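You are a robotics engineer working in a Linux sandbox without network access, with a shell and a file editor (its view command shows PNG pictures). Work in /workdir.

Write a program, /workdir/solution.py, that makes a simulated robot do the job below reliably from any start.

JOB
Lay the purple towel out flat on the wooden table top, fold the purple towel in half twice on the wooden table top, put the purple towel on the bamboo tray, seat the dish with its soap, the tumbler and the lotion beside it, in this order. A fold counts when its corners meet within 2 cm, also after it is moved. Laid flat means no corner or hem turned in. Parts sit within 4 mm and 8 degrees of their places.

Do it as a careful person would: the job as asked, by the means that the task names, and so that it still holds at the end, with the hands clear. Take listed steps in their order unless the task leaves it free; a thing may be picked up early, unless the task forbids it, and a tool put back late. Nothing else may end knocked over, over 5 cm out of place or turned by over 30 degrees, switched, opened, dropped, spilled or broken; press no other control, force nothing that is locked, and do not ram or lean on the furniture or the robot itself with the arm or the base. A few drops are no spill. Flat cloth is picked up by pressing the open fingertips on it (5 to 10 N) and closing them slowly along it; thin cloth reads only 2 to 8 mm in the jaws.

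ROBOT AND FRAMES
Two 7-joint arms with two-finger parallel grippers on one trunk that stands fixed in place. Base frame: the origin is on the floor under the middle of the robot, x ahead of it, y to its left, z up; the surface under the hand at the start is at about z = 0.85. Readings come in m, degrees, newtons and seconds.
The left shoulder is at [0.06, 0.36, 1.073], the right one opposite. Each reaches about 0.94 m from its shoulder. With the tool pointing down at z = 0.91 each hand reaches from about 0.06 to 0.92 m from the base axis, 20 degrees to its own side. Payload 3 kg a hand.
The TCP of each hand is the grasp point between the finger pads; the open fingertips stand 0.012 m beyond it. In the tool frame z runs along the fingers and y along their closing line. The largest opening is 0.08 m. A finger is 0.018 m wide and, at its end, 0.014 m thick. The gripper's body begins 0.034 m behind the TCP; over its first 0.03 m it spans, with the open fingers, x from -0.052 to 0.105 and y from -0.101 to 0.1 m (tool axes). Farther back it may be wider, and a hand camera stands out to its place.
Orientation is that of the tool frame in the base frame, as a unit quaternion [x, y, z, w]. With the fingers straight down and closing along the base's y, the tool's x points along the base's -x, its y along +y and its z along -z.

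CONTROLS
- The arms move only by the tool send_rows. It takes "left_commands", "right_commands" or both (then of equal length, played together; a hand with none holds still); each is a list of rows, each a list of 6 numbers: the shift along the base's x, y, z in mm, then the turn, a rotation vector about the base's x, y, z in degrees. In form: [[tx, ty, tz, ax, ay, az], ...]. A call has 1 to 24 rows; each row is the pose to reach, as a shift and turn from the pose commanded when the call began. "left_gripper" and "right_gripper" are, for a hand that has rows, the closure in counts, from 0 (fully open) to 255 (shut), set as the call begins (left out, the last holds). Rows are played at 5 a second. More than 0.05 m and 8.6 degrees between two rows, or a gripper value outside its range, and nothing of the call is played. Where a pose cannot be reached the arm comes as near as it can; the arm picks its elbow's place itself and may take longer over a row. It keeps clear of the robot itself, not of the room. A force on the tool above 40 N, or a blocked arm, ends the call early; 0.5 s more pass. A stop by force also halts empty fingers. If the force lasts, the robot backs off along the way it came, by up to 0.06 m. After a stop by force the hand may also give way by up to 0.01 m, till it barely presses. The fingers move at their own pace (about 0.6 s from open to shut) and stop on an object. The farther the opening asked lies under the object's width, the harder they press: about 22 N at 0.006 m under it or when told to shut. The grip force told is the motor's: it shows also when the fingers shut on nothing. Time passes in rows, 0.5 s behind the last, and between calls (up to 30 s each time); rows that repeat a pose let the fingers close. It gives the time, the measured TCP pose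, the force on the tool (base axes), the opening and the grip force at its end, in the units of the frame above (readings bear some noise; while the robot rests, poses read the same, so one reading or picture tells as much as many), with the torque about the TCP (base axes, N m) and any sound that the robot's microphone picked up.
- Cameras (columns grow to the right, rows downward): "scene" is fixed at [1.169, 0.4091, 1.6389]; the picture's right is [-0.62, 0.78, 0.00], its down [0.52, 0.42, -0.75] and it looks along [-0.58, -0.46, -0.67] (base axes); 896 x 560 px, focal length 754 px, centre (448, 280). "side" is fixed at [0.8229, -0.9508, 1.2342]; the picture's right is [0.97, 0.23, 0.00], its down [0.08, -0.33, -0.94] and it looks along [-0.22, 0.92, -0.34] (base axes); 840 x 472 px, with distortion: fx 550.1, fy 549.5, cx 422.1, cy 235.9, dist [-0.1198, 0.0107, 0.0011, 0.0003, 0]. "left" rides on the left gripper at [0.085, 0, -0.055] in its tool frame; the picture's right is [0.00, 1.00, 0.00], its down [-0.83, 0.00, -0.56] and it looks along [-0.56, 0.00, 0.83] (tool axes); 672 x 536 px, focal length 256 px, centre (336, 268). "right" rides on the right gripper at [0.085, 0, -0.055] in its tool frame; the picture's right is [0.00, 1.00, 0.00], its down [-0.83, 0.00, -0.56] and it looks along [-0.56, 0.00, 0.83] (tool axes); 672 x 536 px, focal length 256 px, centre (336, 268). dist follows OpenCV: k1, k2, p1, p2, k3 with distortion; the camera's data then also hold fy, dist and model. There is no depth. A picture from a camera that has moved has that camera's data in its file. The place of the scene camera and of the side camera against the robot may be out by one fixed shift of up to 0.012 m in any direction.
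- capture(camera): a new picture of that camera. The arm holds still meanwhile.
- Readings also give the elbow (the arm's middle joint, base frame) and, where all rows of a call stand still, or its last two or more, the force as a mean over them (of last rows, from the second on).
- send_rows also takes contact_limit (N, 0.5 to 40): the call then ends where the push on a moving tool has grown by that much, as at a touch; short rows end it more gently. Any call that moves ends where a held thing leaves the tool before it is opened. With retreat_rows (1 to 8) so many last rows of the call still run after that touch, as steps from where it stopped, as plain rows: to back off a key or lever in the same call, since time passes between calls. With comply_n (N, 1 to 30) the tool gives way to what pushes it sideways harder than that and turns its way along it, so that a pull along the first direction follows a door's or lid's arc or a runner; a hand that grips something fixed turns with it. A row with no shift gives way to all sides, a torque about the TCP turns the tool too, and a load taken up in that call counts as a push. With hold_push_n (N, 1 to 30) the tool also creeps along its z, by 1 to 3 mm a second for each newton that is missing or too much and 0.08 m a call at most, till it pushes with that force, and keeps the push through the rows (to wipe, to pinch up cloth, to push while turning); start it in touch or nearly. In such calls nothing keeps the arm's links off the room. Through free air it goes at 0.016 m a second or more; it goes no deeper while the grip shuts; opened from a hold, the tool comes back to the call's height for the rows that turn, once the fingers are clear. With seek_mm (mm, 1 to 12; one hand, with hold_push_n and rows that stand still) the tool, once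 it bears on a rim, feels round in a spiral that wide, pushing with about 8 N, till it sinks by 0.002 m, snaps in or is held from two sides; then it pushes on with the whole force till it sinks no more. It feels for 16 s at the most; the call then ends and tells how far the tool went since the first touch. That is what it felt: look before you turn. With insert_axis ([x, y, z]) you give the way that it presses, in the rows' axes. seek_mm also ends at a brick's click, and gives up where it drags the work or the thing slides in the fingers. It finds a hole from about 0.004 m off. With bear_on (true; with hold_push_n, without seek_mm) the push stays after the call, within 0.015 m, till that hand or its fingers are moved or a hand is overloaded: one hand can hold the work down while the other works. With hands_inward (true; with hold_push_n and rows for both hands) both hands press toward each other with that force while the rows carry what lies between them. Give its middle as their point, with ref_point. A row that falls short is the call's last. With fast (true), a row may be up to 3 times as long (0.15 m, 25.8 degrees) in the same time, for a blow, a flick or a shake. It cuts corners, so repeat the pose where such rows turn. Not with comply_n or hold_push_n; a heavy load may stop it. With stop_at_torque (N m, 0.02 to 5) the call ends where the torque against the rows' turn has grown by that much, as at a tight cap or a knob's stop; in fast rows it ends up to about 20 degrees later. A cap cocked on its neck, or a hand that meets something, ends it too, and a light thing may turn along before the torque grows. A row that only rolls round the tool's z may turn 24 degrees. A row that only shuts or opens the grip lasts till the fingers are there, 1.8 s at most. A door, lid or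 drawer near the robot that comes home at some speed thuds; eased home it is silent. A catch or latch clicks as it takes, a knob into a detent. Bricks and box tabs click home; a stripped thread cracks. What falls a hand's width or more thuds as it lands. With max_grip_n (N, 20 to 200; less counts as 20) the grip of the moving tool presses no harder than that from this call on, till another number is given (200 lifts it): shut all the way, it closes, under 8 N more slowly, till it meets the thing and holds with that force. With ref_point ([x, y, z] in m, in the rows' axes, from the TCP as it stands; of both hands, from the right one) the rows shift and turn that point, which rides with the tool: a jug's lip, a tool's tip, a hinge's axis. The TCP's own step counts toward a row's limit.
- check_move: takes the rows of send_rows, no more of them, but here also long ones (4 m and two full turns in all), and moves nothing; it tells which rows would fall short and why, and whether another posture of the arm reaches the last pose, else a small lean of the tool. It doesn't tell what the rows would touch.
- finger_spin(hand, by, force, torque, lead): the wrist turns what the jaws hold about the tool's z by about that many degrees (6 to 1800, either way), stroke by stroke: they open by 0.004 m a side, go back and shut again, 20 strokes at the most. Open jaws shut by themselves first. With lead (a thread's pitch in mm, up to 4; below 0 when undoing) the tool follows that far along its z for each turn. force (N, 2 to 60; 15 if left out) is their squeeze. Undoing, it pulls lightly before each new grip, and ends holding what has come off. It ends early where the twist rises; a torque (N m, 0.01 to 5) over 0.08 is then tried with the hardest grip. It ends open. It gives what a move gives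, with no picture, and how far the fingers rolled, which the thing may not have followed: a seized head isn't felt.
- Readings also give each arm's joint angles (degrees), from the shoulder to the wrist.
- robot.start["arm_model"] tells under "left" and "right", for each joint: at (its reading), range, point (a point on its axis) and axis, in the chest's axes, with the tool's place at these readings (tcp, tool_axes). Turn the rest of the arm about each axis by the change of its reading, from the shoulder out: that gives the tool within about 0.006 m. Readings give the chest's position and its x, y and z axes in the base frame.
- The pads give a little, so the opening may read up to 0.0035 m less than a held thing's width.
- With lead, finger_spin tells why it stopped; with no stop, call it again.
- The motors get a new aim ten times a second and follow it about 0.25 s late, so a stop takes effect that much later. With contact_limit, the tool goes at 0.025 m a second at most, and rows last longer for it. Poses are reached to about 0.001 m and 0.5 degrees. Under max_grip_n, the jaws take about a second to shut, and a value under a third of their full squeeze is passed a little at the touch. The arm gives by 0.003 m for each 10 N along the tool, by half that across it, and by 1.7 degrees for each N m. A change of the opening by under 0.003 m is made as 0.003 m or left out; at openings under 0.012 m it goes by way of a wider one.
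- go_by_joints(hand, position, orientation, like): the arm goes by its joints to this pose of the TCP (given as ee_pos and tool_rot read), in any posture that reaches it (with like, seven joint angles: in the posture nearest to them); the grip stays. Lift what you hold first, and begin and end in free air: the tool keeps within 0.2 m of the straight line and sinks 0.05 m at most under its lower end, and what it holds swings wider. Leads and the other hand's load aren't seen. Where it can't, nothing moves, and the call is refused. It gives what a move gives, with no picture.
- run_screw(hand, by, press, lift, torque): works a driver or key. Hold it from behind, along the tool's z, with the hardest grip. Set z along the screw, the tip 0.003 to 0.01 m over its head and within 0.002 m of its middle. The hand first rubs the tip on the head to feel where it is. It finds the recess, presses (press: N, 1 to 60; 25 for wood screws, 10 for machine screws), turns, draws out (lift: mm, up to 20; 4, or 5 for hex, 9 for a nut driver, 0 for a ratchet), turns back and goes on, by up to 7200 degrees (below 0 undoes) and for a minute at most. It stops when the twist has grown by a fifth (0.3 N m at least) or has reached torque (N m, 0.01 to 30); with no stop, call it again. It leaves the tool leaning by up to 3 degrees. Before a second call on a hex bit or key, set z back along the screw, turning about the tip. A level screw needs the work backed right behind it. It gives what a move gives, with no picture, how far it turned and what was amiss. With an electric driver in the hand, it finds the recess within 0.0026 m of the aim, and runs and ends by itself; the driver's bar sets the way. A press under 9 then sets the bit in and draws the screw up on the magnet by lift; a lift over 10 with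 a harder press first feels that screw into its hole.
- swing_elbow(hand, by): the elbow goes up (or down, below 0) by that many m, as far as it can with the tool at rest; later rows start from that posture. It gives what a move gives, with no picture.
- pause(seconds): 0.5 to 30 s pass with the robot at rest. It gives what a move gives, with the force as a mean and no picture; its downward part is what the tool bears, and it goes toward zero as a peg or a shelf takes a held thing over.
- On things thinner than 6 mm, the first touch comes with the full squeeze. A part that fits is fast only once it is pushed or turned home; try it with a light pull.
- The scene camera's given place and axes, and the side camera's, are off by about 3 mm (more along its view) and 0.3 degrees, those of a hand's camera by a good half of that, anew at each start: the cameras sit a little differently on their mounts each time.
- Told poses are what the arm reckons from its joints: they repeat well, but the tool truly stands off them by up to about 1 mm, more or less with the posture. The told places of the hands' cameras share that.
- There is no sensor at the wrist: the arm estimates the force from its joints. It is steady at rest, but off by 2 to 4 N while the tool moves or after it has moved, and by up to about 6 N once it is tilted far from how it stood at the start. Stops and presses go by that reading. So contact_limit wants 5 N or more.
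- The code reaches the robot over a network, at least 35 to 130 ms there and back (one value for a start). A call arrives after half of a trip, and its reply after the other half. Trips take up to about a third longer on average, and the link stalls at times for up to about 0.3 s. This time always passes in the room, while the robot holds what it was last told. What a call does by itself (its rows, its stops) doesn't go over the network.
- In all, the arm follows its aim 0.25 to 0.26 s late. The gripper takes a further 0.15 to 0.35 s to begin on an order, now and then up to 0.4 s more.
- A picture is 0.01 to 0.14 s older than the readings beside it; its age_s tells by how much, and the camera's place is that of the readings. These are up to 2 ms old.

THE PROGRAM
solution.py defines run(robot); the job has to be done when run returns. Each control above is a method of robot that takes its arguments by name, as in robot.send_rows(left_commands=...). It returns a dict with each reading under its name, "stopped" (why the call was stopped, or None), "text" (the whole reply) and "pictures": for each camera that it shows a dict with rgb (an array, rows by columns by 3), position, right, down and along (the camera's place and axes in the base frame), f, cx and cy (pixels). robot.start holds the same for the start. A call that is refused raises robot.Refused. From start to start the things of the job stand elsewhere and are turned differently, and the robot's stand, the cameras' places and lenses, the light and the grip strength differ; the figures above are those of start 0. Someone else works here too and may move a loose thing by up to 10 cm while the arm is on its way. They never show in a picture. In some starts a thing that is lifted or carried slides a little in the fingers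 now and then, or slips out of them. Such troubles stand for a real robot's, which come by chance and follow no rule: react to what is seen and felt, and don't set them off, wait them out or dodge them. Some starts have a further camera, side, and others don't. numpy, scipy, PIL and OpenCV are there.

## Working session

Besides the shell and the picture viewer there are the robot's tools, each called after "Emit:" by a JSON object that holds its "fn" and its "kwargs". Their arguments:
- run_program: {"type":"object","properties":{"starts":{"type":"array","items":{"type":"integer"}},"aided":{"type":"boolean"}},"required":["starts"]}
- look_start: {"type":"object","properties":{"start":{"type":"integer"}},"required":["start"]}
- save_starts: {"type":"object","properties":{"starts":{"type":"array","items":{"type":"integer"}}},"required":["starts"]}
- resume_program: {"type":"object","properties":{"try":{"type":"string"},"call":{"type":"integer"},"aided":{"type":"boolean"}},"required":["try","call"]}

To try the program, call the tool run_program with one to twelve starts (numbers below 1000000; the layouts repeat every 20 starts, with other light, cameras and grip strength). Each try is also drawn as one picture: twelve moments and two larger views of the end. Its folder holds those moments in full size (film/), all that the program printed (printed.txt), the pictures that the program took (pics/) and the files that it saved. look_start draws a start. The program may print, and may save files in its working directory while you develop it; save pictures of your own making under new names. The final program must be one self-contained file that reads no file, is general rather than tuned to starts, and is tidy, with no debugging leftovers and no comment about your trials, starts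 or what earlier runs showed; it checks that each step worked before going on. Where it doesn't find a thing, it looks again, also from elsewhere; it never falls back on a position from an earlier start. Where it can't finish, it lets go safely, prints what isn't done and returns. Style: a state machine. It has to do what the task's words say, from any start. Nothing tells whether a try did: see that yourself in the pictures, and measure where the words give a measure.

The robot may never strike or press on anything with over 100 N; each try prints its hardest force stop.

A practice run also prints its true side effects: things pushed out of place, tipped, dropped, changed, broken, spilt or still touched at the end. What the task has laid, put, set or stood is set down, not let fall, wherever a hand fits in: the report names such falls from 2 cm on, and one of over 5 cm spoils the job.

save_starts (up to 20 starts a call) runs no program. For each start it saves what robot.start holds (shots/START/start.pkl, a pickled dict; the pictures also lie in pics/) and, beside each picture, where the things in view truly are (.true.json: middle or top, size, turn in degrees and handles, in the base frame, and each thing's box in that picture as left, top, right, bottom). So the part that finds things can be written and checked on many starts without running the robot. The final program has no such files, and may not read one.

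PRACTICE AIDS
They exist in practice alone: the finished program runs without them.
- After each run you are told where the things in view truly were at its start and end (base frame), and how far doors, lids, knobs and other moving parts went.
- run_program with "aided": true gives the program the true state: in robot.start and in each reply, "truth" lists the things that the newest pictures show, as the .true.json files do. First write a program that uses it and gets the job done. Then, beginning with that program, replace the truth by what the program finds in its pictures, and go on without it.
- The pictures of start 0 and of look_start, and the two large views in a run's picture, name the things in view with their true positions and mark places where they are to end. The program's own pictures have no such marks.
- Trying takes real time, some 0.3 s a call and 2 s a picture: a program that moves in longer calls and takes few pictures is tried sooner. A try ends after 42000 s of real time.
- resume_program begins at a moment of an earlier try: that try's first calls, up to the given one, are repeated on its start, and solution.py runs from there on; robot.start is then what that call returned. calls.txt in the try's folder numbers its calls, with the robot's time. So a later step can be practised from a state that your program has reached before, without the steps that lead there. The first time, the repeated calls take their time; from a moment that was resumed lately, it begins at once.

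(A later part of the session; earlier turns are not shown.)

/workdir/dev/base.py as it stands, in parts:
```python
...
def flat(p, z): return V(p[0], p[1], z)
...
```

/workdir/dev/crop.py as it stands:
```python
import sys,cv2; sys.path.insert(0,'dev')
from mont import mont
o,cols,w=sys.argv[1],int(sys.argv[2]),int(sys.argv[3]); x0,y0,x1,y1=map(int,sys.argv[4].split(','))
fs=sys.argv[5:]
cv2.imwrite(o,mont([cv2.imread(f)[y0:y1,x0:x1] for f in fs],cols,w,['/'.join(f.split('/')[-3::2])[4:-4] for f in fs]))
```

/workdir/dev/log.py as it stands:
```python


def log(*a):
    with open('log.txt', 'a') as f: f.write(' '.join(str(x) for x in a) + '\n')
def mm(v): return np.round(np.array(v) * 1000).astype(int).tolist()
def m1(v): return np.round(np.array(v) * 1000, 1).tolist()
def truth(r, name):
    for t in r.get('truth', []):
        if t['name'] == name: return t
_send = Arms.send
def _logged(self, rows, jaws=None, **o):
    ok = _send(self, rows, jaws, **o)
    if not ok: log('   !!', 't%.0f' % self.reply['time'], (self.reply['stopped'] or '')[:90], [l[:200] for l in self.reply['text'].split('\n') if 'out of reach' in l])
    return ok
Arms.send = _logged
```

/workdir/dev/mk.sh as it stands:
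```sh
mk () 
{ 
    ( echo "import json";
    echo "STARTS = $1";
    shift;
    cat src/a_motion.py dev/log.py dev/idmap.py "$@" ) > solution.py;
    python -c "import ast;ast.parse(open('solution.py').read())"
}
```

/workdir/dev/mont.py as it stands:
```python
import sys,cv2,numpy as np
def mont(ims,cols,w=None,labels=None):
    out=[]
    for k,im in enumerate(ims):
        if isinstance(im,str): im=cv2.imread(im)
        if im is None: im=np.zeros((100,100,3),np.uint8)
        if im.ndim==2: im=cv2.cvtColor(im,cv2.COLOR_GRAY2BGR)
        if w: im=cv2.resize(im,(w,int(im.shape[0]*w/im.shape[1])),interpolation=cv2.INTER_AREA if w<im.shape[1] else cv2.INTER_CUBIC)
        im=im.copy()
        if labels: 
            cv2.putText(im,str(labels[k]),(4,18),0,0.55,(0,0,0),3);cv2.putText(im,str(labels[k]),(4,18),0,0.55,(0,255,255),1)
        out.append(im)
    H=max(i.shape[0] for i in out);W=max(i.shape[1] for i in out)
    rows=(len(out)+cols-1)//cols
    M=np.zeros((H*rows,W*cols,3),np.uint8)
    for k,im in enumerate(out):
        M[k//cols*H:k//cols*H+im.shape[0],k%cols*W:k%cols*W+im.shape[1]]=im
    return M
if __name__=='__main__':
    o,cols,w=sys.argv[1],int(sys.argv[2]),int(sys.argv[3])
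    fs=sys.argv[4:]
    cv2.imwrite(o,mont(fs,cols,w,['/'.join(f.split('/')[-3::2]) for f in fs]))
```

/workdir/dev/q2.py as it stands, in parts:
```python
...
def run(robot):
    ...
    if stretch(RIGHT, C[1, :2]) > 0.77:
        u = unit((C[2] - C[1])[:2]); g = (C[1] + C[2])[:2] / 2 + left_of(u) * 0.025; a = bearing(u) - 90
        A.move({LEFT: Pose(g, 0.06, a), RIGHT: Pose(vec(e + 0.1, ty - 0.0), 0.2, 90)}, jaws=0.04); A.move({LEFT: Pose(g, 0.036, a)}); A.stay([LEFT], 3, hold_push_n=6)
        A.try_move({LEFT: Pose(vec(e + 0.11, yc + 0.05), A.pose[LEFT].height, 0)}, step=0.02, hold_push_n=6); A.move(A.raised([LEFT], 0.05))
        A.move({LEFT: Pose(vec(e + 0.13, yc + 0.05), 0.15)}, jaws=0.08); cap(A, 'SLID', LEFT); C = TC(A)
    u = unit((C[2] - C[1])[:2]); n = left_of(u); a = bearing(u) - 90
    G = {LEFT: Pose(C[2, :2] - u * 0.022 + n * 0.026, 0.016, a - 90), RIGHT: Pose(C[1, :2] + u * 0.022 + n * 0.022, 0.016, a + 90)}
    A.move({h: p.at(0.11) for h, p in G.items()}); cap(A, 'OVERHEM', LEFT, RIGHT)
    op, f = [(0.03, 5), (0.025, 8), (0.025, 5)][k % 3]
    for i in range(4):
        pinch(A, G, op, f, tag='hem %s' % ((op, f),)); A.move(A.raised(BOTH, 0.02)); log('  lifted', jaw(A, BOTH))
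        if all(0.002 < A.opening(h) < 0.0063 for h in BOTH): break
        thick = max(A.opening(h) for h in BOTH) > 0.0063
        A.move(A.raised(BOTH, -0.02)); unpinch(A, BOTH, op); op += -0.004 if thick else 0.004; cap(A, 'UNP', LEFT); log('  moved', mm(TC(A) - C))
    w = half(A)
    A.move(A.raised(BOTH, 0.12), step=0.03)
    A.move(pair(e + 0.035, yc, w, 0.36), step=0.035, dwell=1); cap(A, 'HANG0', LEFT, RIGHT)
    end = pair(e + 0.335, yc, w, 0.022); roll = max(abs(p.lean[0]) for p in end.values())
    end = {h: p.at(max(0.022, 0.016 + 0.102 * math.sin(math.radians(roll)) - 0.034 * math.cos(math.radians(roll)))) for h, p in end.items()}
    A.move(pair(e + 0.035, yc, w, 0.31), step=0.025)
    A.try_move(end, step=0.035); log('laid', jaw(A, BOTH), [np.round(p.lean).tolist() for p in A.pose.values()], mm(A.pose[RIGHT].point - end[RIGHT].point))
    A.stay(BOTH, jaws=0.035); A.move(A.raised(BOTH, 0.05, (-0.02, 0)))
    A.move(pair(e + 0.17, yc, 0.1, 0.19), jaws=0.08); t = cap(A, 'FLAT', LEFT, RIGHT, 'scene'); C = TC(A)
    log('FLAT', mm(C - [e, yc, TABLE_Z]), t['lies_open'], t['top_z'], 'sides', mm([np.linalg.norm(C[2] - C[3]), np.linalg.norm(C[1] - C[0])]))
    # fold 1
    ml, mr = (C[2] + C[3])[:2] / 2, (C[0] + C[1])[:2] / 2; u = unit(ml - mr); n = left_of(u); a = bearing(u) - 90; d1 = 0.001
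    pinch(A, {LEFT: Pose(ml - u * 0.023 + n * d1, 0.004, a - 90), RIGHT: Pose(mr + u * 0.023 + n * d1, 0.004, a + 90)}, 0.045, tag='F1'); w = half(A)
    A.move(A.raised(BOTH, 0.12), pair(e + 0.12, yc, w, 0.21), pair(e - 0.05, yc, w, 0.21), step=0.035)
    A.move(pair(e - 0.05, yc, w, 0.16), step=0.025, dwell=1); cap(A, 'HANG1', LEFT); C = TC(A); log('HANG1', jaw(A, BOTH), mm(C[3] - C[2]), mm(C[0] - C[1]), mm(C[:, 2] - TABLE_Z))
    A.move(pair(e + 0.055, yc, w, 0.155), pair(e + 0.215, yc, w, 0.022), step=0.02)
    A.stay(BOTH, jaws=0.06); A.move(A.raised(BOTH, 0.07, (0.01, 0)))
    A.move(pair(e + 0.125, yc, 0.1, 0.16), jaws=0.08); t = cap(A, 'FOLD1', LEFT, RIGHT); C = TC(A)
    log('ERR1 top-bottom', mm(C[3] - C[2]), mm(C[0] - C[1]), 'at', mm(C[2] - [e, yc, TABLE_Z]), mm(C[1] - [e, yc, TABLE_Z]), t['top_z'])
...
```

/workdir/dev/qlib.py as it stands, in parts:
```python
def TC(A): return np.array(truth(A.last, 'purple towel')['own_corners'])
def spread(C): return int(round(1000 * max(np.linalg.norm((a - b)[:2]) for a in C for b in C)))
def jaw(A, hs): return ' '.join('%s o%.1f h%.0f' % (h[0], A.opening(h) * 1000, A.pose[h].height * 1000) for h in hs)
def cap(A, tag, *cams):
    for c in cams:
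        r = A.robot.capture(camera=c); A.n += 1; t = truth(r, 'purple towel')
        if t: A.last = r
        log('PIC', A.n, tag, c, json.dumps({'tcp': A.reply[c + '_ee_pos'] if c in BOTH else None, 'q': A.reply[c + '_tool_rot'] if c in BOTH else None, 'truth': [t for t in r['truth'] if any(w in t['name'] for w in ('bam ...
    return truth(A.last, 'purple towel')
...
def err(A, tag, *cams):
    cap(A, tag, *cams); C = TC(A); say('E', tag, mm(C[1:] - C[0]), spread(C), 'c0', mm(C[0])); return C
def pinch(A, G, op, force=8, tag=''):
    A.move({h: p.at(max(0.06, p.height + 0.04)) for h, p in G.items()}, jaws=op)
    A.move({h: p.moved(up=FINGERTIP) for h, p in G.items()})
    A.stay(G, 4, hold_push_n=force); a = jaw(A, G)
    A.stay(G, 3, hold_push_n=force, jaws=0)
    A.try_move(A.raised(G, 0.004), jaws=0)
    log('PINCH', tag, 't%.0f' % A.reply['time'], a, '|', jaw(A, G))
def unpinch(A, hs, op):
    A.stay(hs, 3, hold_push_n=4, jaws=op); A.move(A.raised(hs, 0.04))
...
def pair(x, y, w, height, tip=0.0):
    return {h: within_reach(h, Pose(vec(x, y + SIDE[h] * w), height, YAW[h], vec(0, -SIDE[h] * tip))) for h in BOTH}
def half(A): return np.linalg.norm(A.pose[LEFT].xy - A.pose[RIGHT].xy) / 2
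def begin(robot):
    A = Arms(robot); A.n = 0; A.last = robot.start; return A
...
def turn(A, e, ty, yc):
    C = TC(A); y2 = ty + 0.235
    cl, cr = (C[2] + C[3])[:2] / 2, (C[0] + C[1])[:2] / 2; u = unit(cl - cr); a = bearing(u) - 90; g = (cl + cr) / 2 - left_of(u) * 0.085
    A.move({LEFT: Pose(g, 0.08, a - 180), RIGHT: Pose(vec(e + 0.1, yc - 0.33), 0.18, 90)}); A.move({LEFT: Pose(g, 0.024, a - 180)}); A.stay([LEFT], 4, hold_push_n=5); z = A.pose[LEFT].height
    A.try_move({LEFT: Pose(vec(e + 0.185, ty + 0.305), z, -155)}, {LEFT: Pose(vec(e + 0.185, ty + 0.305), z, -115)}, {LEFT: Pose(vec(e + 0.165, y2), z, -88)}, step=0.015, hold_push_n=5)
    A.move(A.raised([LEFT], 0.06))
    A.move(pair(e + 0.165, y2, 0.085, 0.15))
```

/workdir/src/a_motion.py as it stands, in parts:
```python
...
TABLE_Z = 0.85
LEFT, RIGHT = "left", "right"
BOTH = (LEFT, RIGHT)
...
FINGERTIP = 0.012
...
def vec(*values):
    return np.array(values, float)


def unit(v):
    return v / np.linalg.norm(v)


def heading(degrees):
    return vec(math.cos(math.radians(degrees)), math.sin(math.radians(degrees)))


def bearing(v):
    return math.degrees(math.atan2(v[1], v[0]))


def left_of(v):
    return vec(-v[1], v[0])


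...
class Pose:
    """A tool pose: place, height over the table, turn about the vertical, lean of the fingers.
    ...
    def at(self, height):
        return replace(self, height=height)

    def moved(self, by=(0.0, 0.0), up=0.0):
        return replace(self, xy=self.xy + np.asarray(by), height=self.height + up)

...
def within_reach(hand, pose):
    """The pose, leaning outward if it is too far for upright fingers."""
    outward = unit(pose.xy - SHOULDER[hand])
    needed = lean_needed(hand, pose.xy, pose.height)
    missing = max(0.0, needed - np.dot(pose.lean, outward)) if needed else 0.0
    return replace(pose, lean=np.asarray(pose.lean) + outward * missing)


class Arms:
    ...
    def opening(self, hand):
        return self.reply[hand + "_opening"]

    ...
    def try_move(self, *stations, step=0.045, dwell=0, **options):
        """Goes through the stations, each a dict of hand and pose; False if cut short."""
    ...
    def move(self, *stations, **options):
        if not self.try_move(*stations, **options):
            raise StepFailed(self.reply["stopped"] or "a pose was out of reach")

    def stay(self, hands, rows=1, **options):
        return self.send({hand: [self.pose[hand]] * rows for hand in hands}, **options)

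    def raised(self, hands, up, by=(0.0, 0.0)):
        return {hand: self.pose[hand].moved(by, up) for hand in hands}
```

Emit:
{"fn": "run_program", "kwargs": {"starts": [2,18,12], "aided": true}}

```text
start 2: the program ran to its end; ended at 9 s after 9 calls; force stops 0; side effects: none; picture: runs/019_start2/film.png
truly, at the start (base frame, m): purple towel middle [0.507, 0.228, 0.862], its own corners [[0.495, 0.086, 0.853], [0.501, 0.082, 0.871], [0.569, 0.357, 0.877], [0.498, 0.378, 0.853]], 31% lying open; wooden table top top [0.785, -0.3, 0.85], turned -90.0 degrees; bamboo tray top [0.665, -0.316, 0.856], turned -90.0 degrees; ribbed soap dish middle [0.46, -0.247, 0.864], turned 1.0 degrees; guest soap middle [0.462, -0.351, 0.867], turned -54.0 degrees; teal tumbler middle [0.447, -0.441, 0.894], turned 179.0 degrees; guest lotion bottle middle [0.465, -0.499, 0.894], turned -89.0 degrees; guest goods tray middle [0.462, -0.359, 0.854], turned -89.0 degrees; worn brush head middle [0.898, 0.0, 1.043], turned -90.0 degrees; bamboo guest tray middle [0.665, -0.37, 0.863], turned -90.0 degrees; toothbrush button middle [0.885, 0.0, 0.95], slid to -0.0 (shut 0.0, open 0.003); foundation brush middle [0.81, 0.157, 0.857], turned 87.0 degrees; electric toothbrush middle [0.9, 0.0, 0.925], turned -90.0 degrees; powder brush middle [0.85, 0.157, 0.86], turned 94.0 degrees; new brush head middle [0.862, -0.05, 0.892], turned 90.0 degrees; pink tablet middle [0.73, 0.314, 0.857], turned 90.0 degrees
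truly, at the end (base frame, m): purple towel middle [0.507, 0.228, 0.862], its own corners [[0.495, 0.086, 0.853], [0.501, 0.082, 0.871], [0.569, 0.357, 0.877], [0.498, 0.378, 0.853]], 31% lying open; wooden table top top [0.785, -0.3, 0.85], turned -90.0 degrees; bamboo tray top [0.665, -0.316, 0.856], turned -90.0 degrees; ribbed soap dish middle [0.46, -0.247, 0.864], turned 1.0 degrees; guest soap middle [0.462, -0.351, 0.867], turned -54.0 degrees; teal tumbler middle [0.447, -0.441, 0.894], turned 179.0 degrees; guest lotion bottle middle [0.465, -0.499, 0.894], turned -89.0 degrees; guest goods tray middle [0.462, -0.359, 0.854], turned -89.0 degrees; bamboo guest tray middle [0.665, -0.37, 0.863], turned -90.0 degrees
truly, parts that move: toothbrush button slides from 0 (shut) to 3 (open) mm: -0 at the start, -0 to -0 on the way, -0 at the end
50 every row is in reach
70 every row is in reach
90 every row is in reach
False [346, 3, 950] [85. -8.] [-16. -86.  96. 157. -54.   1.  64.] [  18.  -21.   46.  174. -116.   58.   84.]

start 18: the program ran to its end; ended at 8 s after 9 calls; force stops 0; side effects: none; picture: runs/019_start18/film.png
truly, at the start (base frame, m): purple towel middle [0.548, 0.47, 0.862], its own corners [[0.604, 0.338, 0.853], [0.611, 0.338, 0.871], [0.543, 0.613, 0.877], [0.471, 0.598, 0.853]], 31% lying open; wooden table top top [0.785, -0.1, 0.85], turned -90.0 degrees; bamboo tray top [0.665, -0.116, 0.856], turned -90.0 degrees; ribbed soap dish middle [0.459, -0.057, 0.864], turned -4.0 degrees; guest soap middle [0.453, -0.16, 0.867], turned -59.0 degrees; teal tumbler middle [0.447, -0.242, 0.894], turned -94.0 degrees; guest lotion bottle middle [0.443, -0.308, 0.894], turned -94.0 degrees; bamboo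 guest tray middle [0.665, -0.17, 0.863], turned -90.0 degrees; guest goods tray middle [0.452, -0.168, 0.854], turned -94.0 degrees; orange tablet middle [0.709, 0.535, 0.857], turned 90.0 degrees; pink tablet middle [0.73, 0.514, 0.857], turned 90.0 degrees; foundation brush middle [0.81, 0.357, 0.857], turned 87.0 degrees; tablet dish middle [0.73, 0.535, 0.857], turned 90.0 degrees
truly, at the end (base frame, m): purple towel middle [0.548, 0.47, 0.862], its own corners [[0.604, 0.338, 0.853], [0.611, 0.338, 0.871], [0.543, 0.613, 0.877], [0.471, 0.598, 0.853]], 31% lying open; wooden table top top [0.785, -0.1, 0.85], turned -90.0 degrees; bamboo tray top [0.665, -0.116, 0.856], turned -90.0 degrees; ribbed soap dish middle [0.459, -0.057, 0.864], turned -4.0 degrees; guest soap middle [0.453, -0.16, 0.867], turned -59.0 degrees; teal tumbler middle [0.447, -0.242, 0.894], turned -94.0 degrees; guest lotion bottle middle [0.443, -0.308, 0.894], turned -94.0 degrees; guest goods tray middle [0.452, -0.168, 0.854], turned -94.0 degrees; bamboo guest tray middle [0.665, -0.17, 0.863], turned -90.0 degrees
50 every row is in reach
70 left hand would fall short: row 2, 3, 4 (row 2: the arm would meet the robot's body; short by 0.014 m and 7.0 degrees; another posture of the arm reaches the last pose)
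90 left hand would fall short: row 2, 3, 4 (row 2: the arm would meet the robot's body; short by 0.033 m and 21.0 degrees; another posture of the arm reaches the last pose)
False [382, 203, 1012] [39. -8.] [ 47. -45. -33. 174. -84.  24.  -2.] [ 28.  -6.  29. 141. -74.  31.  29.]

start 12: the program ran to its end; ended at 11 s after 9 calls; force stops 0; side effects: none; picture: runs/019_start12/film.png
truly, at the start (base frame, m): purple towel middle [0.683, 0.444, 0.862], its own corners [[0.679, 0.301, 0.853], [0.686, 0.298, 0.871], [0.738, 0.576, 0.878], [0.666, 0.593, 0.853]], 31% lying open; wooden table top top [0.935, -0.1, 0.85], turned -90.0 degrees; bamboo tray top [0.815, -0.117, 0.856], turned -90.0 degrees; ribbed soap dish middle [0.617, -0.063, 0.864], turned -3.0 degrees; guest soap middle [0.611, -0.167, 0.867], turned -58.0 degrees; teal tumbler middle [0.606, -0.249, 0.894], turned -93.0 degrees; guest lotion bottle middle [0.603, -0.315, 0.894], turned -93.0 degrees; guest goods tray middle [0.61, -0.175, 0.854], turned -93.0 degrees; bamboo guest tray middle [0.815, -0.17, 0.863], turned -90.0 degrees
truly, at the end (base frame, m): purple towel middle [0.683, 0.444, 0.862], its own corners [[0.679, 0.301, 0.853], [0.686, 0.298, 0.871], [0.738, 0.576, 0.878], [0.666, 0.593, 0.853]], 31% lying open; wooden table top top [0.935, -0.1, 0.85], turned -90.0 degrees; bamboo tray top [0.815, -0.117, 0.856], turned -90.0 degrees; ribbed soap dish middle [0.617, -0.063, 0.864], turned -3.0 degrees; guest soap middle [0.611, -0.167, 0.867], turned -58.0 degrees; teal tumbler middle [0.606, -0.249, 0.894], turned -93.0 degrees; guest lotion bottle middle [0.603, -0.315, 0.894], turned -93.0 degrees; guest goods tray middle [0.61, -0.175,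 0.854], turned -93.0 degrees; bamboo guest tray middle [0.815, -0.17, 0.863], turned -90.0 degrees; tap parts tray middle [0.82, 0.2, 0.594], turned -90.0 degrees
50 every row is in reach
70 every row is in reach
90 every row is in reach
True [495, 203, 869] [85. -8.] [  55.   18.  -22.  160. -152.   79.  100.] [  56.   32.    3.  128. -125.   74.   78.]
```

```bash
cd /workdir
cat > dev/r.py <<'EOF'
def run(robot):
    A = begin(robot); e, y2 = 0.385, -0.065
    A.move({LEFT: Pose(vec(e + 0.15, y2 + 0.25), 0.15, -90)})
    C = err(A, 'start', RIGHT); c = C[3, :2].copy()
    p = Pose(c + [0.024, 0.02], 0.02, 90)
    pinch(A, {RIGHT: p}, 0.03, 4); err(A, 'pinched %s' % jaw(A, [RIGHT]), RIGHT)
    A.move(A.raised([RIGHT], 0.015), step=0.01); err(A, 'lifted %s' % jaw(A, [RIGHT]), RIGHT)
    A.move(A.raised([RIGHT], 0, (-0.012, 0.004)), step=0.005); err(A, 'pull', RIGHT)
    A.move(A.raised([RIGHT], -0.012, (-0.012, 0.004)), step=0.005); err(A, 'pull', RIGHT)
    A.stay([RIGHT], 2, jaws=0.04); err(A, 'open', RIGHT); A.move(A.raised([RIGHT], 0.03))
    A.move({RIGHT: Pose(c + [0.04, 0.03], 0.08, 90)}, jaws=0.08); err(A, 'look', RIGHT)
EOF
source dev/mk.sh; mk "[]" dev/qlib.py dev/r.py
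```

```text
(no output)
```

Emit:
{"fn": "resume_program", "kwargs": {"try": "012_start2", "call": 63, "aided": true}}

```text
start 2: the program ran to its end; ended at 108 s after 19 calls; force stops 0; side effects: none; picture: runs/020_start2/film.png
truly, at the start (base frame, m): purple towel middle [0.507, 0.228, 0.862], its own corners [[0.495, 0.086, 0.853], [0.501, 0.082, 0.871], [0.569, 0.357, 0.877], [0.498, 0.378, 0.853]], 31% lying open; wooden table top top [0.785, -0.3, 0.85], turned -90.0 degrees; bamboo tray top [0.665, -0.316, 0.856], turned -90.0 degrees; ribbed soap dish middle [0.46, -0.247, 0.864], turned 1.0 degrees; guest soap middle [0.462, -0.351, 0.867], turned -54.0 degrees; teal tumbler middle [0.447, -0.441, 0.894], turned 179.0 degrees; guest lotion bottle middle [0.465, -0.499, 0.894], turned -89.0 degrees; guest goods tray middle [0.462, -0.359, 0.854], turned -89.0 degrees; worn brush head middle [0.898, 0.0, 1.043], turned -90.0 degrees; bamboo guest tray middle [0.665, -0.37, 0.863], turned -90.0 degrees; toothbrush button middle [0.885, 0.0, 0.95], slid to -0.0 (shut 0.0, open 0.003); foundation brush middle [0.81, 0.157, 0.857], turned 87.0 degrees; electric toothbrush middle [0.9, 0.0, 0.925], turned -90.0 degrees; powder brush middle [0.85, 0.157, 0.86], turned 94.0 degrees; new brush head middle [0.862, -0.05, 0.892], turned 90.0 degrees; pink tablet middle [0.73, 0.314, 0.857], turned 90.0 degrees
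truly, at the end (base frame, m): purple towel middle [0.49, -0.063, 0.862], its own corners [[0.415, -0.139, 0.853], [0.404, -0.12, 0.857], [0.396, -0.129, 0.861], [0.413, -0.14, 0.869]], 28% lying open; wooden table top top [0.785, -0.3, 0.85], turned -90.0 degrees; bamboo tray top [0.665, -0.316, 0.856], turned -90.0 degrees; ribbed soap dish middle [0.46, -0.247, 0.864], turned 1.0 degrees; guest soap middle [0.462, -0.351, 0.867], turned -54.0 degrees; teal tumbler middle [0.447, -0.441, 0.894], turned 179.0 degrees; guest lotion bottle middle [0.465, -0.499, 0.894], turned -89.0 degrees; guest goods tray middle [0.462, -0.359, 0.854], turned -89.0 degrees; orange tablet middle [0.709, 0.335, 0.857], turned 90.0 degrees; pink tablet middle [0.73, 0.314, 0.857], turned 90.0 degrees; tablet dish middle [0.73, 0.335, 0.857], turned 90.0 degrees; white tablet middle [0.73, 0.356, 0.857], turned 90.0 degrees; yellow tablet middle [0.751, 0.335, 0.857], turned 90.0 degrees; foundation brush middle [0.81, 0.157, 0.857], turned 87.0 degrees; bamboo guest tray middle [0.665, -0.37, 0.863], turned -90.0 degrees; powder brush middle [0.85, 0.157, 0.86], turned 94.0 degrees
truly, parts that move: toothbrush button slides from 0 (shut) to 3 (open) mm: -0 at the start, -0 to -0 on the way, -0 at the end
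E start [[-15,16,4],[-21,7,7],[-4,-2,14]] 22 c0 [432,-146,853]
E pinched r o3.9 h32 [[-13,15,4],[-18,4,11],[1,-1,13]] 21 c0 [435,-144,853]
E lifted r o3.5 h45 [[-13,17,5],[-19,7,9],[5,-1,17]] 25 c0 [432,-145,853]
E pull [[-12,19,5],[-19,9,9],[2,0,17]] 24 c0 [423,-142,853]
E pull [[-10,20,5],[-17,12,13],[-1,3,16]] 22 c0 [414,-137,853]
E open [[-12,19,5],[-19,9,9],[-2,0,17]] 22 c0 [417,-139,853]
E look [[-11,19,4],[-19,10,8],[-2,-1,16]] 22 c0 [415,-139,853]
```

```bash
cd /workdir; python dev/crop.py pics/m.png 3 500 56,100,536,440 $(ls runs/020_start2/pics/*_right.png | tail -6)
```

```text
(no output)
```

View /workdir/pics/m.png

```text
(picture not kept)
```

```bash
cd /workdir
ls runs | tail -5; for d in runs/011_start*; do echo $d $(grep -E '^(ERRT|HANG2|ERR2|ERR3)' $d/log.txt | cut -c1-100); done
```

```text
018_start2
019_start12
019_start18
019_start2
020_start2
runs/011_start0 ERRT [10, 24, 7] [10, 23, 5] angle -1.1 [-1, 3] HANG2 l o11.8 h129 r o8.8 h129 [[29, 6, -11], [31, 17, -6], [-3, 26, 22]] [-12, -17, -6, 16] ERR2 [0, 1, 2, 3] [[0, 0, 0], [-5, -14, 2], [-7, -15, 8], [1, 11, 18]] 27 corner [69, -94, 10] centr ERR3 1 0 0.05 [[0, 0, 0], [-12, -2, 5], [-15, -6, 8], [9, -24, 18]] 30 corner [-94, 52] centre [-4,
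runs/011_start12 ERRT [7, 24, 7] [7, 22, 6] angle -1.5 [0, 5] HANG2 l o8.8 h128 r o7.3 h129 [[1, 25, -30], [13, 37, -12], [-19, 21, 28]] [-20, -38, -8, 20] ERR2 [0, 2, 1, 3] [[0, 0, 0], [3, -37, 0], [-22, -13, 7], [22, -22, 14]] 44 corner [58, -80, 8] cent ERR3 0 0 0.05 [[0, 0, 0], [-44, -8, 0], [-11, 24, 6], [-27, -26, 11]] 52 corner [-79, 45] centre [3,
runs/011_start13 ERRT [-12, 26, 4] [-14, -9, 5] angle -1.3 [0, 5] HANG2 l o12.5 h129 r o10.4 h128 [[-4, 27, -35], [1, 8, -9], [-26, 25, 0]] [-9, -35, 0, 0] ERR2 [0, 1, 2, 3] [[0, 0, 0], [-31, 23, 1], [-4, -7, 1], [-10, 16, 17]] 40 corner [39, -70, 8] centr ERR3 1 0 0.05 [[0, 0, 0], [20, 37, 2], [-5, 16, 2], [19, 18, 15]] 42 corner [-77, 50] centre [-1, -1
runs/011_start14 ERRT [60, -186, 1] [101, 40, 0] angle -9.3 [10, 16] HANG2 l o70.0 h128 r o70.3 h129 [[265, -125, 0], [362, -92, 0], [92, -153, 2]] [3, 3, 3, 5] ERR2 [0, 1, 2, 3] [[0, 0, 0], [-97, -33, 0], [-362, 92, 0], [-270, -61, 2]] 373 corner [160, -77, 4] ERR3 0 1 0.05 [[0, 0, 0], [-5, 4, -3], [38, 255, -11], [-107, 135, -11]] 257 corner [-76, 65] centre
runs/011_start16 ERRT [11, 24, 6] [12, 26, 4] angle -0.4 [2, 3] HANG2 l o10.1 h128 r o9.8 h129 [[7, 23, -31], [15, 39, -21], [-18, 20, 28]] [-27, -37, -6, 22] ERR2 [0, 2, 1, 3] [[0, 0, 0], [12, -38, 1], [-14, -16, 6], [23, -17, 14]] 39 corner [53, -84, 8] cen ERR3 1 1 0.05 [[0, 0, 0], [-25, 19, 0], [-3, 44, 2], [-7, 3, 16]] 44 corner [-89, 35] centre [-2, -1
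runs/011_start17 ERRT [11, 23, 7] [12, 26, 4] angle -2.2 [1, 4] HANG2 l o9.8 h128 r o7.8 h127 [[11, 20, -27], [16, 34, -16], [-13, 20, 25]] [-23, -34, -7, 18] ERR2 [0, 2, 1, 3] [[0, 0, 0], [5, -32, 0], [-15, -13, 4], [19, -14, 16]] 34 corner [51, -82, 8] cent ERR3 0 1 0.05 [[0, 0, 0], [-16, 12, 1], [3, 31, 1], [5, -2, 17]] 33 corner [-89, 63] centre [-5, -2]
runs/011_start18 ERRT [19, -74, 0] [23, 31, 0] angle -1.3 [-3, 14] HANG2 l o70.4 h129 r o70.0 h128 [[287, -40, 0], [307, -11, 0], [33, -68, 0]] [3, 3, 3, 3] ERR2 [0, 1, 2, 3] [[0, 0, 0], [-20, -29, 0], [-307, 11, 0], [-274, -57, 0]] 307 corner [156, -80, 3] ERR3 1 0 0.058 [[0, 0, 0], [-9, 0, 0], [2, 272, -6], [-62, 227, -6]] 272 corner [-67, 53] centre [-1
runs/011_start2 ERRT [78, -182, 0] [73, 29, 0] angle -10.7 [9, 24] HANG2 l o70.6 h128 r o70.6 h128 [[268, -106, 0], [359, -57, 0], [104, -141, 0]] [3, 3, 3, 3] ERR2 [0, 1, 2, 3] [[0, 0, 0], [-91, -49, 0], [-359, 57, 0], [-255, -84, 0]] 363 corner [165, -61, 3] ERR3 0 1 0.058 [[0, 0, 0], [-50, -40, 0], [25, 237, -6], [-100, 103, -6]] 286 corner [-70, 64] centr
runs/011_start3 ERRT [10, 24, 7] [10, 23, 5] angle -1.3 [-1, 3] HANG2 l o9.4 h128 r o8.2 h129 [[27, 16, -17], [34, 39, -14], [0, 22, 20]] [-16, -19, -2, 18] ERR2 [0, 2, 1, 3] [[0, 0, 0], [0, -41, 0], [-8, -22, 3], [12, -21, 13]] 41 corner [58, -83, 7] centr ERR3 1 1 0.058 [[0, 0, 0], [-33, 10, 0], [-16, 9, 2], [-15, -8, 16]] 34 corner [-87, 59] centre [-4,
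runs/011_start5 ERRT [13, -78, 0] [30, 36, 0] angle -9.2 [-2, 4] HANG2 l o69.6 h128 r o69.9 h129 [[282, -75, 0], [306, -43, 2], [30, -71, 0]] [5, 3, 3, 3] ERR2 [1, 2, 3, 0] [[0, 0, 0], [-282, 75, 0], [-252, 4, 0], [24, 32, 2]] 309 corner [154, -85, 3] cen
runs/011_start7 ERRT [11, 22, 7] [13, 26, 5] angle -0.8 [2, 5] HANG2 l o10.1 h128 r o10.3 h129 [[21, 11, -30], [26, 27, -22], [-8, 19, 27]] [-29, -37, -7, 20] ERR2 [0, 2, 1, 3] [[0, 0, 0], [10, -29, 4], [-13, -15, 5], [24, -9, 17]] 37 corner [42, -81, 9] cent ERR3 0 0 0.05 [[0, 0, 0], [-17, -11, 5], [2, 18, 7], [1, -27, 18]] 45 corner [-82, 62] centre [-3, -
runs/011_start9 ERRT [12, 22, 7] [13, 23, 5] angle -1.8 [0, 3] HANG2 l o9.6 h129 r o8.6 h128 [[4, 10, -26], [12, 24, -19], [-11, 18, 27]] [-26, -33, -7, 20] ERR2 [0, 2, 1, 3] [[0, 0, 0], [8, -23, 4], [-12, -12, 7], [26, -7, 17]] 38 corner [41, -88, 10] cent ERR3 0 0 0.058 [[0, 0, 0], [-18, -1, 8], [-5, 19, 8], [-2, -25, 18]] 44 corner [-86, 61] centre [-2,
```

```bash
cd /workdir; python - <<'EOF'
q=open('dev/q2.py').read()
a=q.index('def run(robot):'); b=q.index('    # fold 1')
head=q[a:b].replace("op, f = [(0.03, 5), (0.025, 8), (0.025, 5)][k % 3]","op, f = 0.03, 5")
head=head.replace("def run(robot):","def flat(robot):")+"    return A, k, e, ty, yc\n"
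open('dev/qflat.py','w').write("\n\n"+head)
EOF
cat > dev/q3.py <<'EOF'

def run(robot):
    A, k, e, ty, yc = flat(robot); y2 = ty + 0.235; C = TC(A)
    # fold 1
    op = [0.055, 0.065, 0.075][k % 3]; d1 = [0.006, 0.008][k // 3 % 2]
    ml, mr = (C[2] + C[3])[:2] / 2, (C[0] + C[1])[:2] / 2; u = unit(ml - mr); n = left_of(u); a = bearing(u) - 90
    pinch(A, {LEFT: Pose(ml - u * 0.023 + n * d1, 0.004, a - 90), RIGHT: Pose(mr + u * 0.023 + n * d1, 0.004, a + 90)}, op, 7, tag='F1'); w = half(A); h = 0.17 - op / 2
    A.move(A.raised(BOTH, 0.12), pair(e + 0.12, yc, w, 0.21), pair(e - 0.05, yc, w, 0.21), step=0.035)
    A.move(pair(e - 0.05, yc, w, h), step=0.025, dwell=1); cap(A, 'HANG1', RIGHT); C = TC(A); log('HANG1', op, d1, jaw(A, BOTH), 'dz', mm([C[3, 2] - C[2, 2], C[0, 2] - C[1, 2]]))
    A.move(pair(e + 0.06, yc, w, h - 0.01), pair(e + 0.24 - op / 2, yc, w, 0.022), step=0.02)
    A.stay(BOTH, jaws=0.06); A.move(A.raised(BOTH, 0.07, (0.01, 0)))
    A.move(pair(e + 0.125, yc, 0.1, 0.16), jaws=0.08); t = cap(A, 'FOLD1', LEFT, RIGHT); C = TC(A)
    log('ERR1', mm(C[3] - C[2]), mm(C[0] - C[1]), 'at', mm(C[2] - [e, yc, TABLE_Z]), t['top_z'])
    turn(A, e, ty, yc); t = cap(A, 'TURNED', LEFT, RIGHT); C = TC(A)
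    far, near = (C[0] + C[1])[:2] / 2, (C[2] + C[3])[:2] / 2; n = unit(far - near); u = left_of(n); a = bearing(n)
    log('ERRT', mm(C[3] - C[2]), mm(C[0] - C[1]), 'angle %.1f' % a)
    # fold 2
    op, d2, tip = 0.06, 0.0, 8; gap = [0.028, 0.022][k // 6]
    for i in range(3):
        C = TC(A); g = C.mean(0)[:2] - n * d2; g = g + u * (max((C[[0, 3], :2] @ u).mean(), (C[[1, 2], :2] @ u).mean()) - g @ u)
        G = {LEFT: Pose(g + u * 0.143, 0.009, a - 90, -u * tip), RIGHT: Pose(g + u * 0.018, 0.009, a + 90, u * tip)}
        A.move({h: p.at(0.06) for h, p in G.items()}, jaws=op); A.move({h: p.moved(up=FINGERTIP) for h, p in G.items()})
        A.stay(G, 4, hold_push_n=9); A.stay(G, 3, hold_push_n=9, jaws=gap); A.try_move(A.raised(G, 0.005)); A.stay(G, 4, jaws=0); A.try_move(A.raised(G, 0.004), jaws=0)
        cap(A, 'SHUT2', RIGHT); C = TC(A); log('SHUT2', gap, jaw(A, BOTH), mm(C[3] - C[2]), mm(C[0] - C[1]))
        if min(A.opening(h) for h in BOTH) > 0.0062: break
        unpinch(A, BOTH, op); cap(A, 'UNP', LEFT); op += 0.005
    w = half(A)
    A.move(A.raised(BOTH, 0.1), pair(e + 0.14, y2, w, 0.18, tip), pair(e - 0.06, y2, w, 0.18, tip), step=0.03)
    A.move(pair(e - 0.06, y2, w, 0.105, tip), step=0.02, dwell=1); cap(A, 'HANG2', RIGHT); C = TC(A); log('HANG2', jaw(A, BOTH), mm(C[3] - C[2]), mm(C[0] - C[1]), mm(C[:, 2] - TABLE_Z))
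    A.move(pair(e + 0.05, y2, w, 0.095, tip), pair(e + 0.14, y2, w, 0.045, tip), pair(e + 0.19, y2, w, 0.032, tip), step=0.02)
    A.stay(BOTH, jaws=0.075); A.move(A.raised(BOTH, 0.07, (0.01, 0)))
    A.move(pair(e + 0.12, y2, 0.085, 0.15), jaws=0.08); t = cap(A, 'FOLD2', LEFT, RIGHT); C = TC(A)
    log('ERR2', mm(C[1:] - C[0]), spread(C), 'centre', mm(np.array(t['centre']) - [e, y2, TABLE_Z]), t['top_z'])
    # transfer
    bay = np.array(truth(robot.start, 'bamboo guest tray')['centre'][:2]) + [0, 0.0535]
    A.move({LEFT: Pose(vec(e + 0.15, y2 + 0.26), 0.15, -90)})
    var = k % 2; d = 0.1; off = -0.0
    c = C.mean(0)[:2]; n, u = vec(1, 0), vec(0, 1); yaw = 90
    if var:
        g = c + n * 0.085 + u * 0.085
        A.move({RIGHT: Pose(g, 0.08, 90)}); A.move({RIGHT: Pose(g, 0.036, 90)}); A.stay([RIGHT], 4, hold_push_n=5); z = A.pose[RIGHT].height
        A.try_move({RIGHT: Pose(vec(e + 0.15, ty + 0.245), z, 55)}, {RIGHT: Pose(vec(e + 0.19, ty + 0.21), z, 18)}, step=0.015, hold_push_n=5)
        A.move(A.raised([RIGHT], 0.1)); cap(A, 'SWUNG', RIGHT); C = TC(A); n = heading(-70); u = left_of(n); D = C - C[0]; log('  SWUNG', mm(np.c_[D[1:, :2] @ n, D[1:, :2] @ u])); yaw = 20; c = C.mean(0)[:2]
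    g = c + n * d + u * 0.08
    A.move({RIGHT: within_reach(RIGHT, Pose(g, 0.1, yaw))})
    pinch(A, {RIGHT: within_reach(RIGHT, Pose(g, 0.022, yaw))}, 0.08, 10, 'T %d' % var); cap(A, 'TP', RIGHT); C1 = TC(A); D = C1 - C1[0]; log('  PINCHED', jaw(A, [RIGHT]), mm(np.c_[D[1:, :2] @ n, D[1:, :2] @ u]))
    def P(y, h, x=0.0, yaw=0): return {RIGHT: within_reach(RIGHT, Pose(bay + [off + x, y], h, yaw))}
    yend = 0.08 - d + 0.03
    if var:
        A.move({RIGHT: within_reach(RIGHT, Pose(g + n * 0.03, 0.065, yaw))}, P(0.11, 0.07, -0.035, 12), P(0.05, 0.065, -0.012, 4), step=0.015)
    else:
        A.move({RIGHT: within_reach(RIGHT, Pose(g + n * 0.03, 0.15, yaw))}, step=0.02); A.move(P(0.15, 0.14), step=0.03)
        A.move(P(0.15, 0.104), step=0.02, dwell=1); cap(A, 'HANG3', RIGHT); C1 = TC(A); log('  HANG3', jaw(A, [RIGHT]), mm(C1[:, 2] - TABLE_Z))
        A.move(P(0.085, 0.10), P(0.045, 0.065), step=0.015)
    A.try_move(P(yend - 0.015, 0.052), step=0.015); A.try_move(P(yend - 0.015, 0.04), step=0.006)
    cap(A, 'DOWN3', RIGHT); C1 = TC(A); D = C1 - C1[0]; log('  DOWN3', jaw(A, [RIGHT]), mm(np.c_[-D[1:, 1], D[1:, 0], D[1:, 2]]), mm(C1[0] - [*bay, TABLE_Z]))
    if k // 2 % 2: A.stay([RIGHT], 3, hold_push_n=4); A.stay([RIGHT], 3, hold_push_n=4, jaws=0.08)
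    else: A.stay([RIGHT], jaws=0.08)
    A.move(A.raised([RIGHT], 0.06)); A.move({RIGHT: within_reach(RIGHT, Pose(bay + [0.0, 0], 0.15, 0))}); t = cap(A, 'TRAY', RIGHT, 'scene'); C = TC(A)
    D = C - C[0]; log('ERR3', var, k // 2 % 2, mm(np.c_[-D[1:, 1], D[1:, 0], D[1:, 2]]), spread(C), 'corner', mm(C.mean(0)[:2] - bay), 'centre', mm(np.array(t['centre'][:2]) - bay), t['top_z'], 't%.0f' % A.reply['time'])
EOF
source dev/mk.sh; mk "[2,3,5,7,9,13,16,17,0,12,14,18]" dev/qlib.py dev/qflat.py dev/q3.py; cat dev/tab.sh
```

```text
# usage: tab.sh run tag...
r=$1; shift
for tag in "$@"; do echo "== $tag"; for d in $(ls -d /workdir/runs/${r}_start* | sort -t t -k3 -n); do s=${d##*start}; grep "^$tag" $d/log.txt | sed -e "s/^$tag/$s/" -e 's/, /,/g' | cut -c1-${W:-170}; done; done
```

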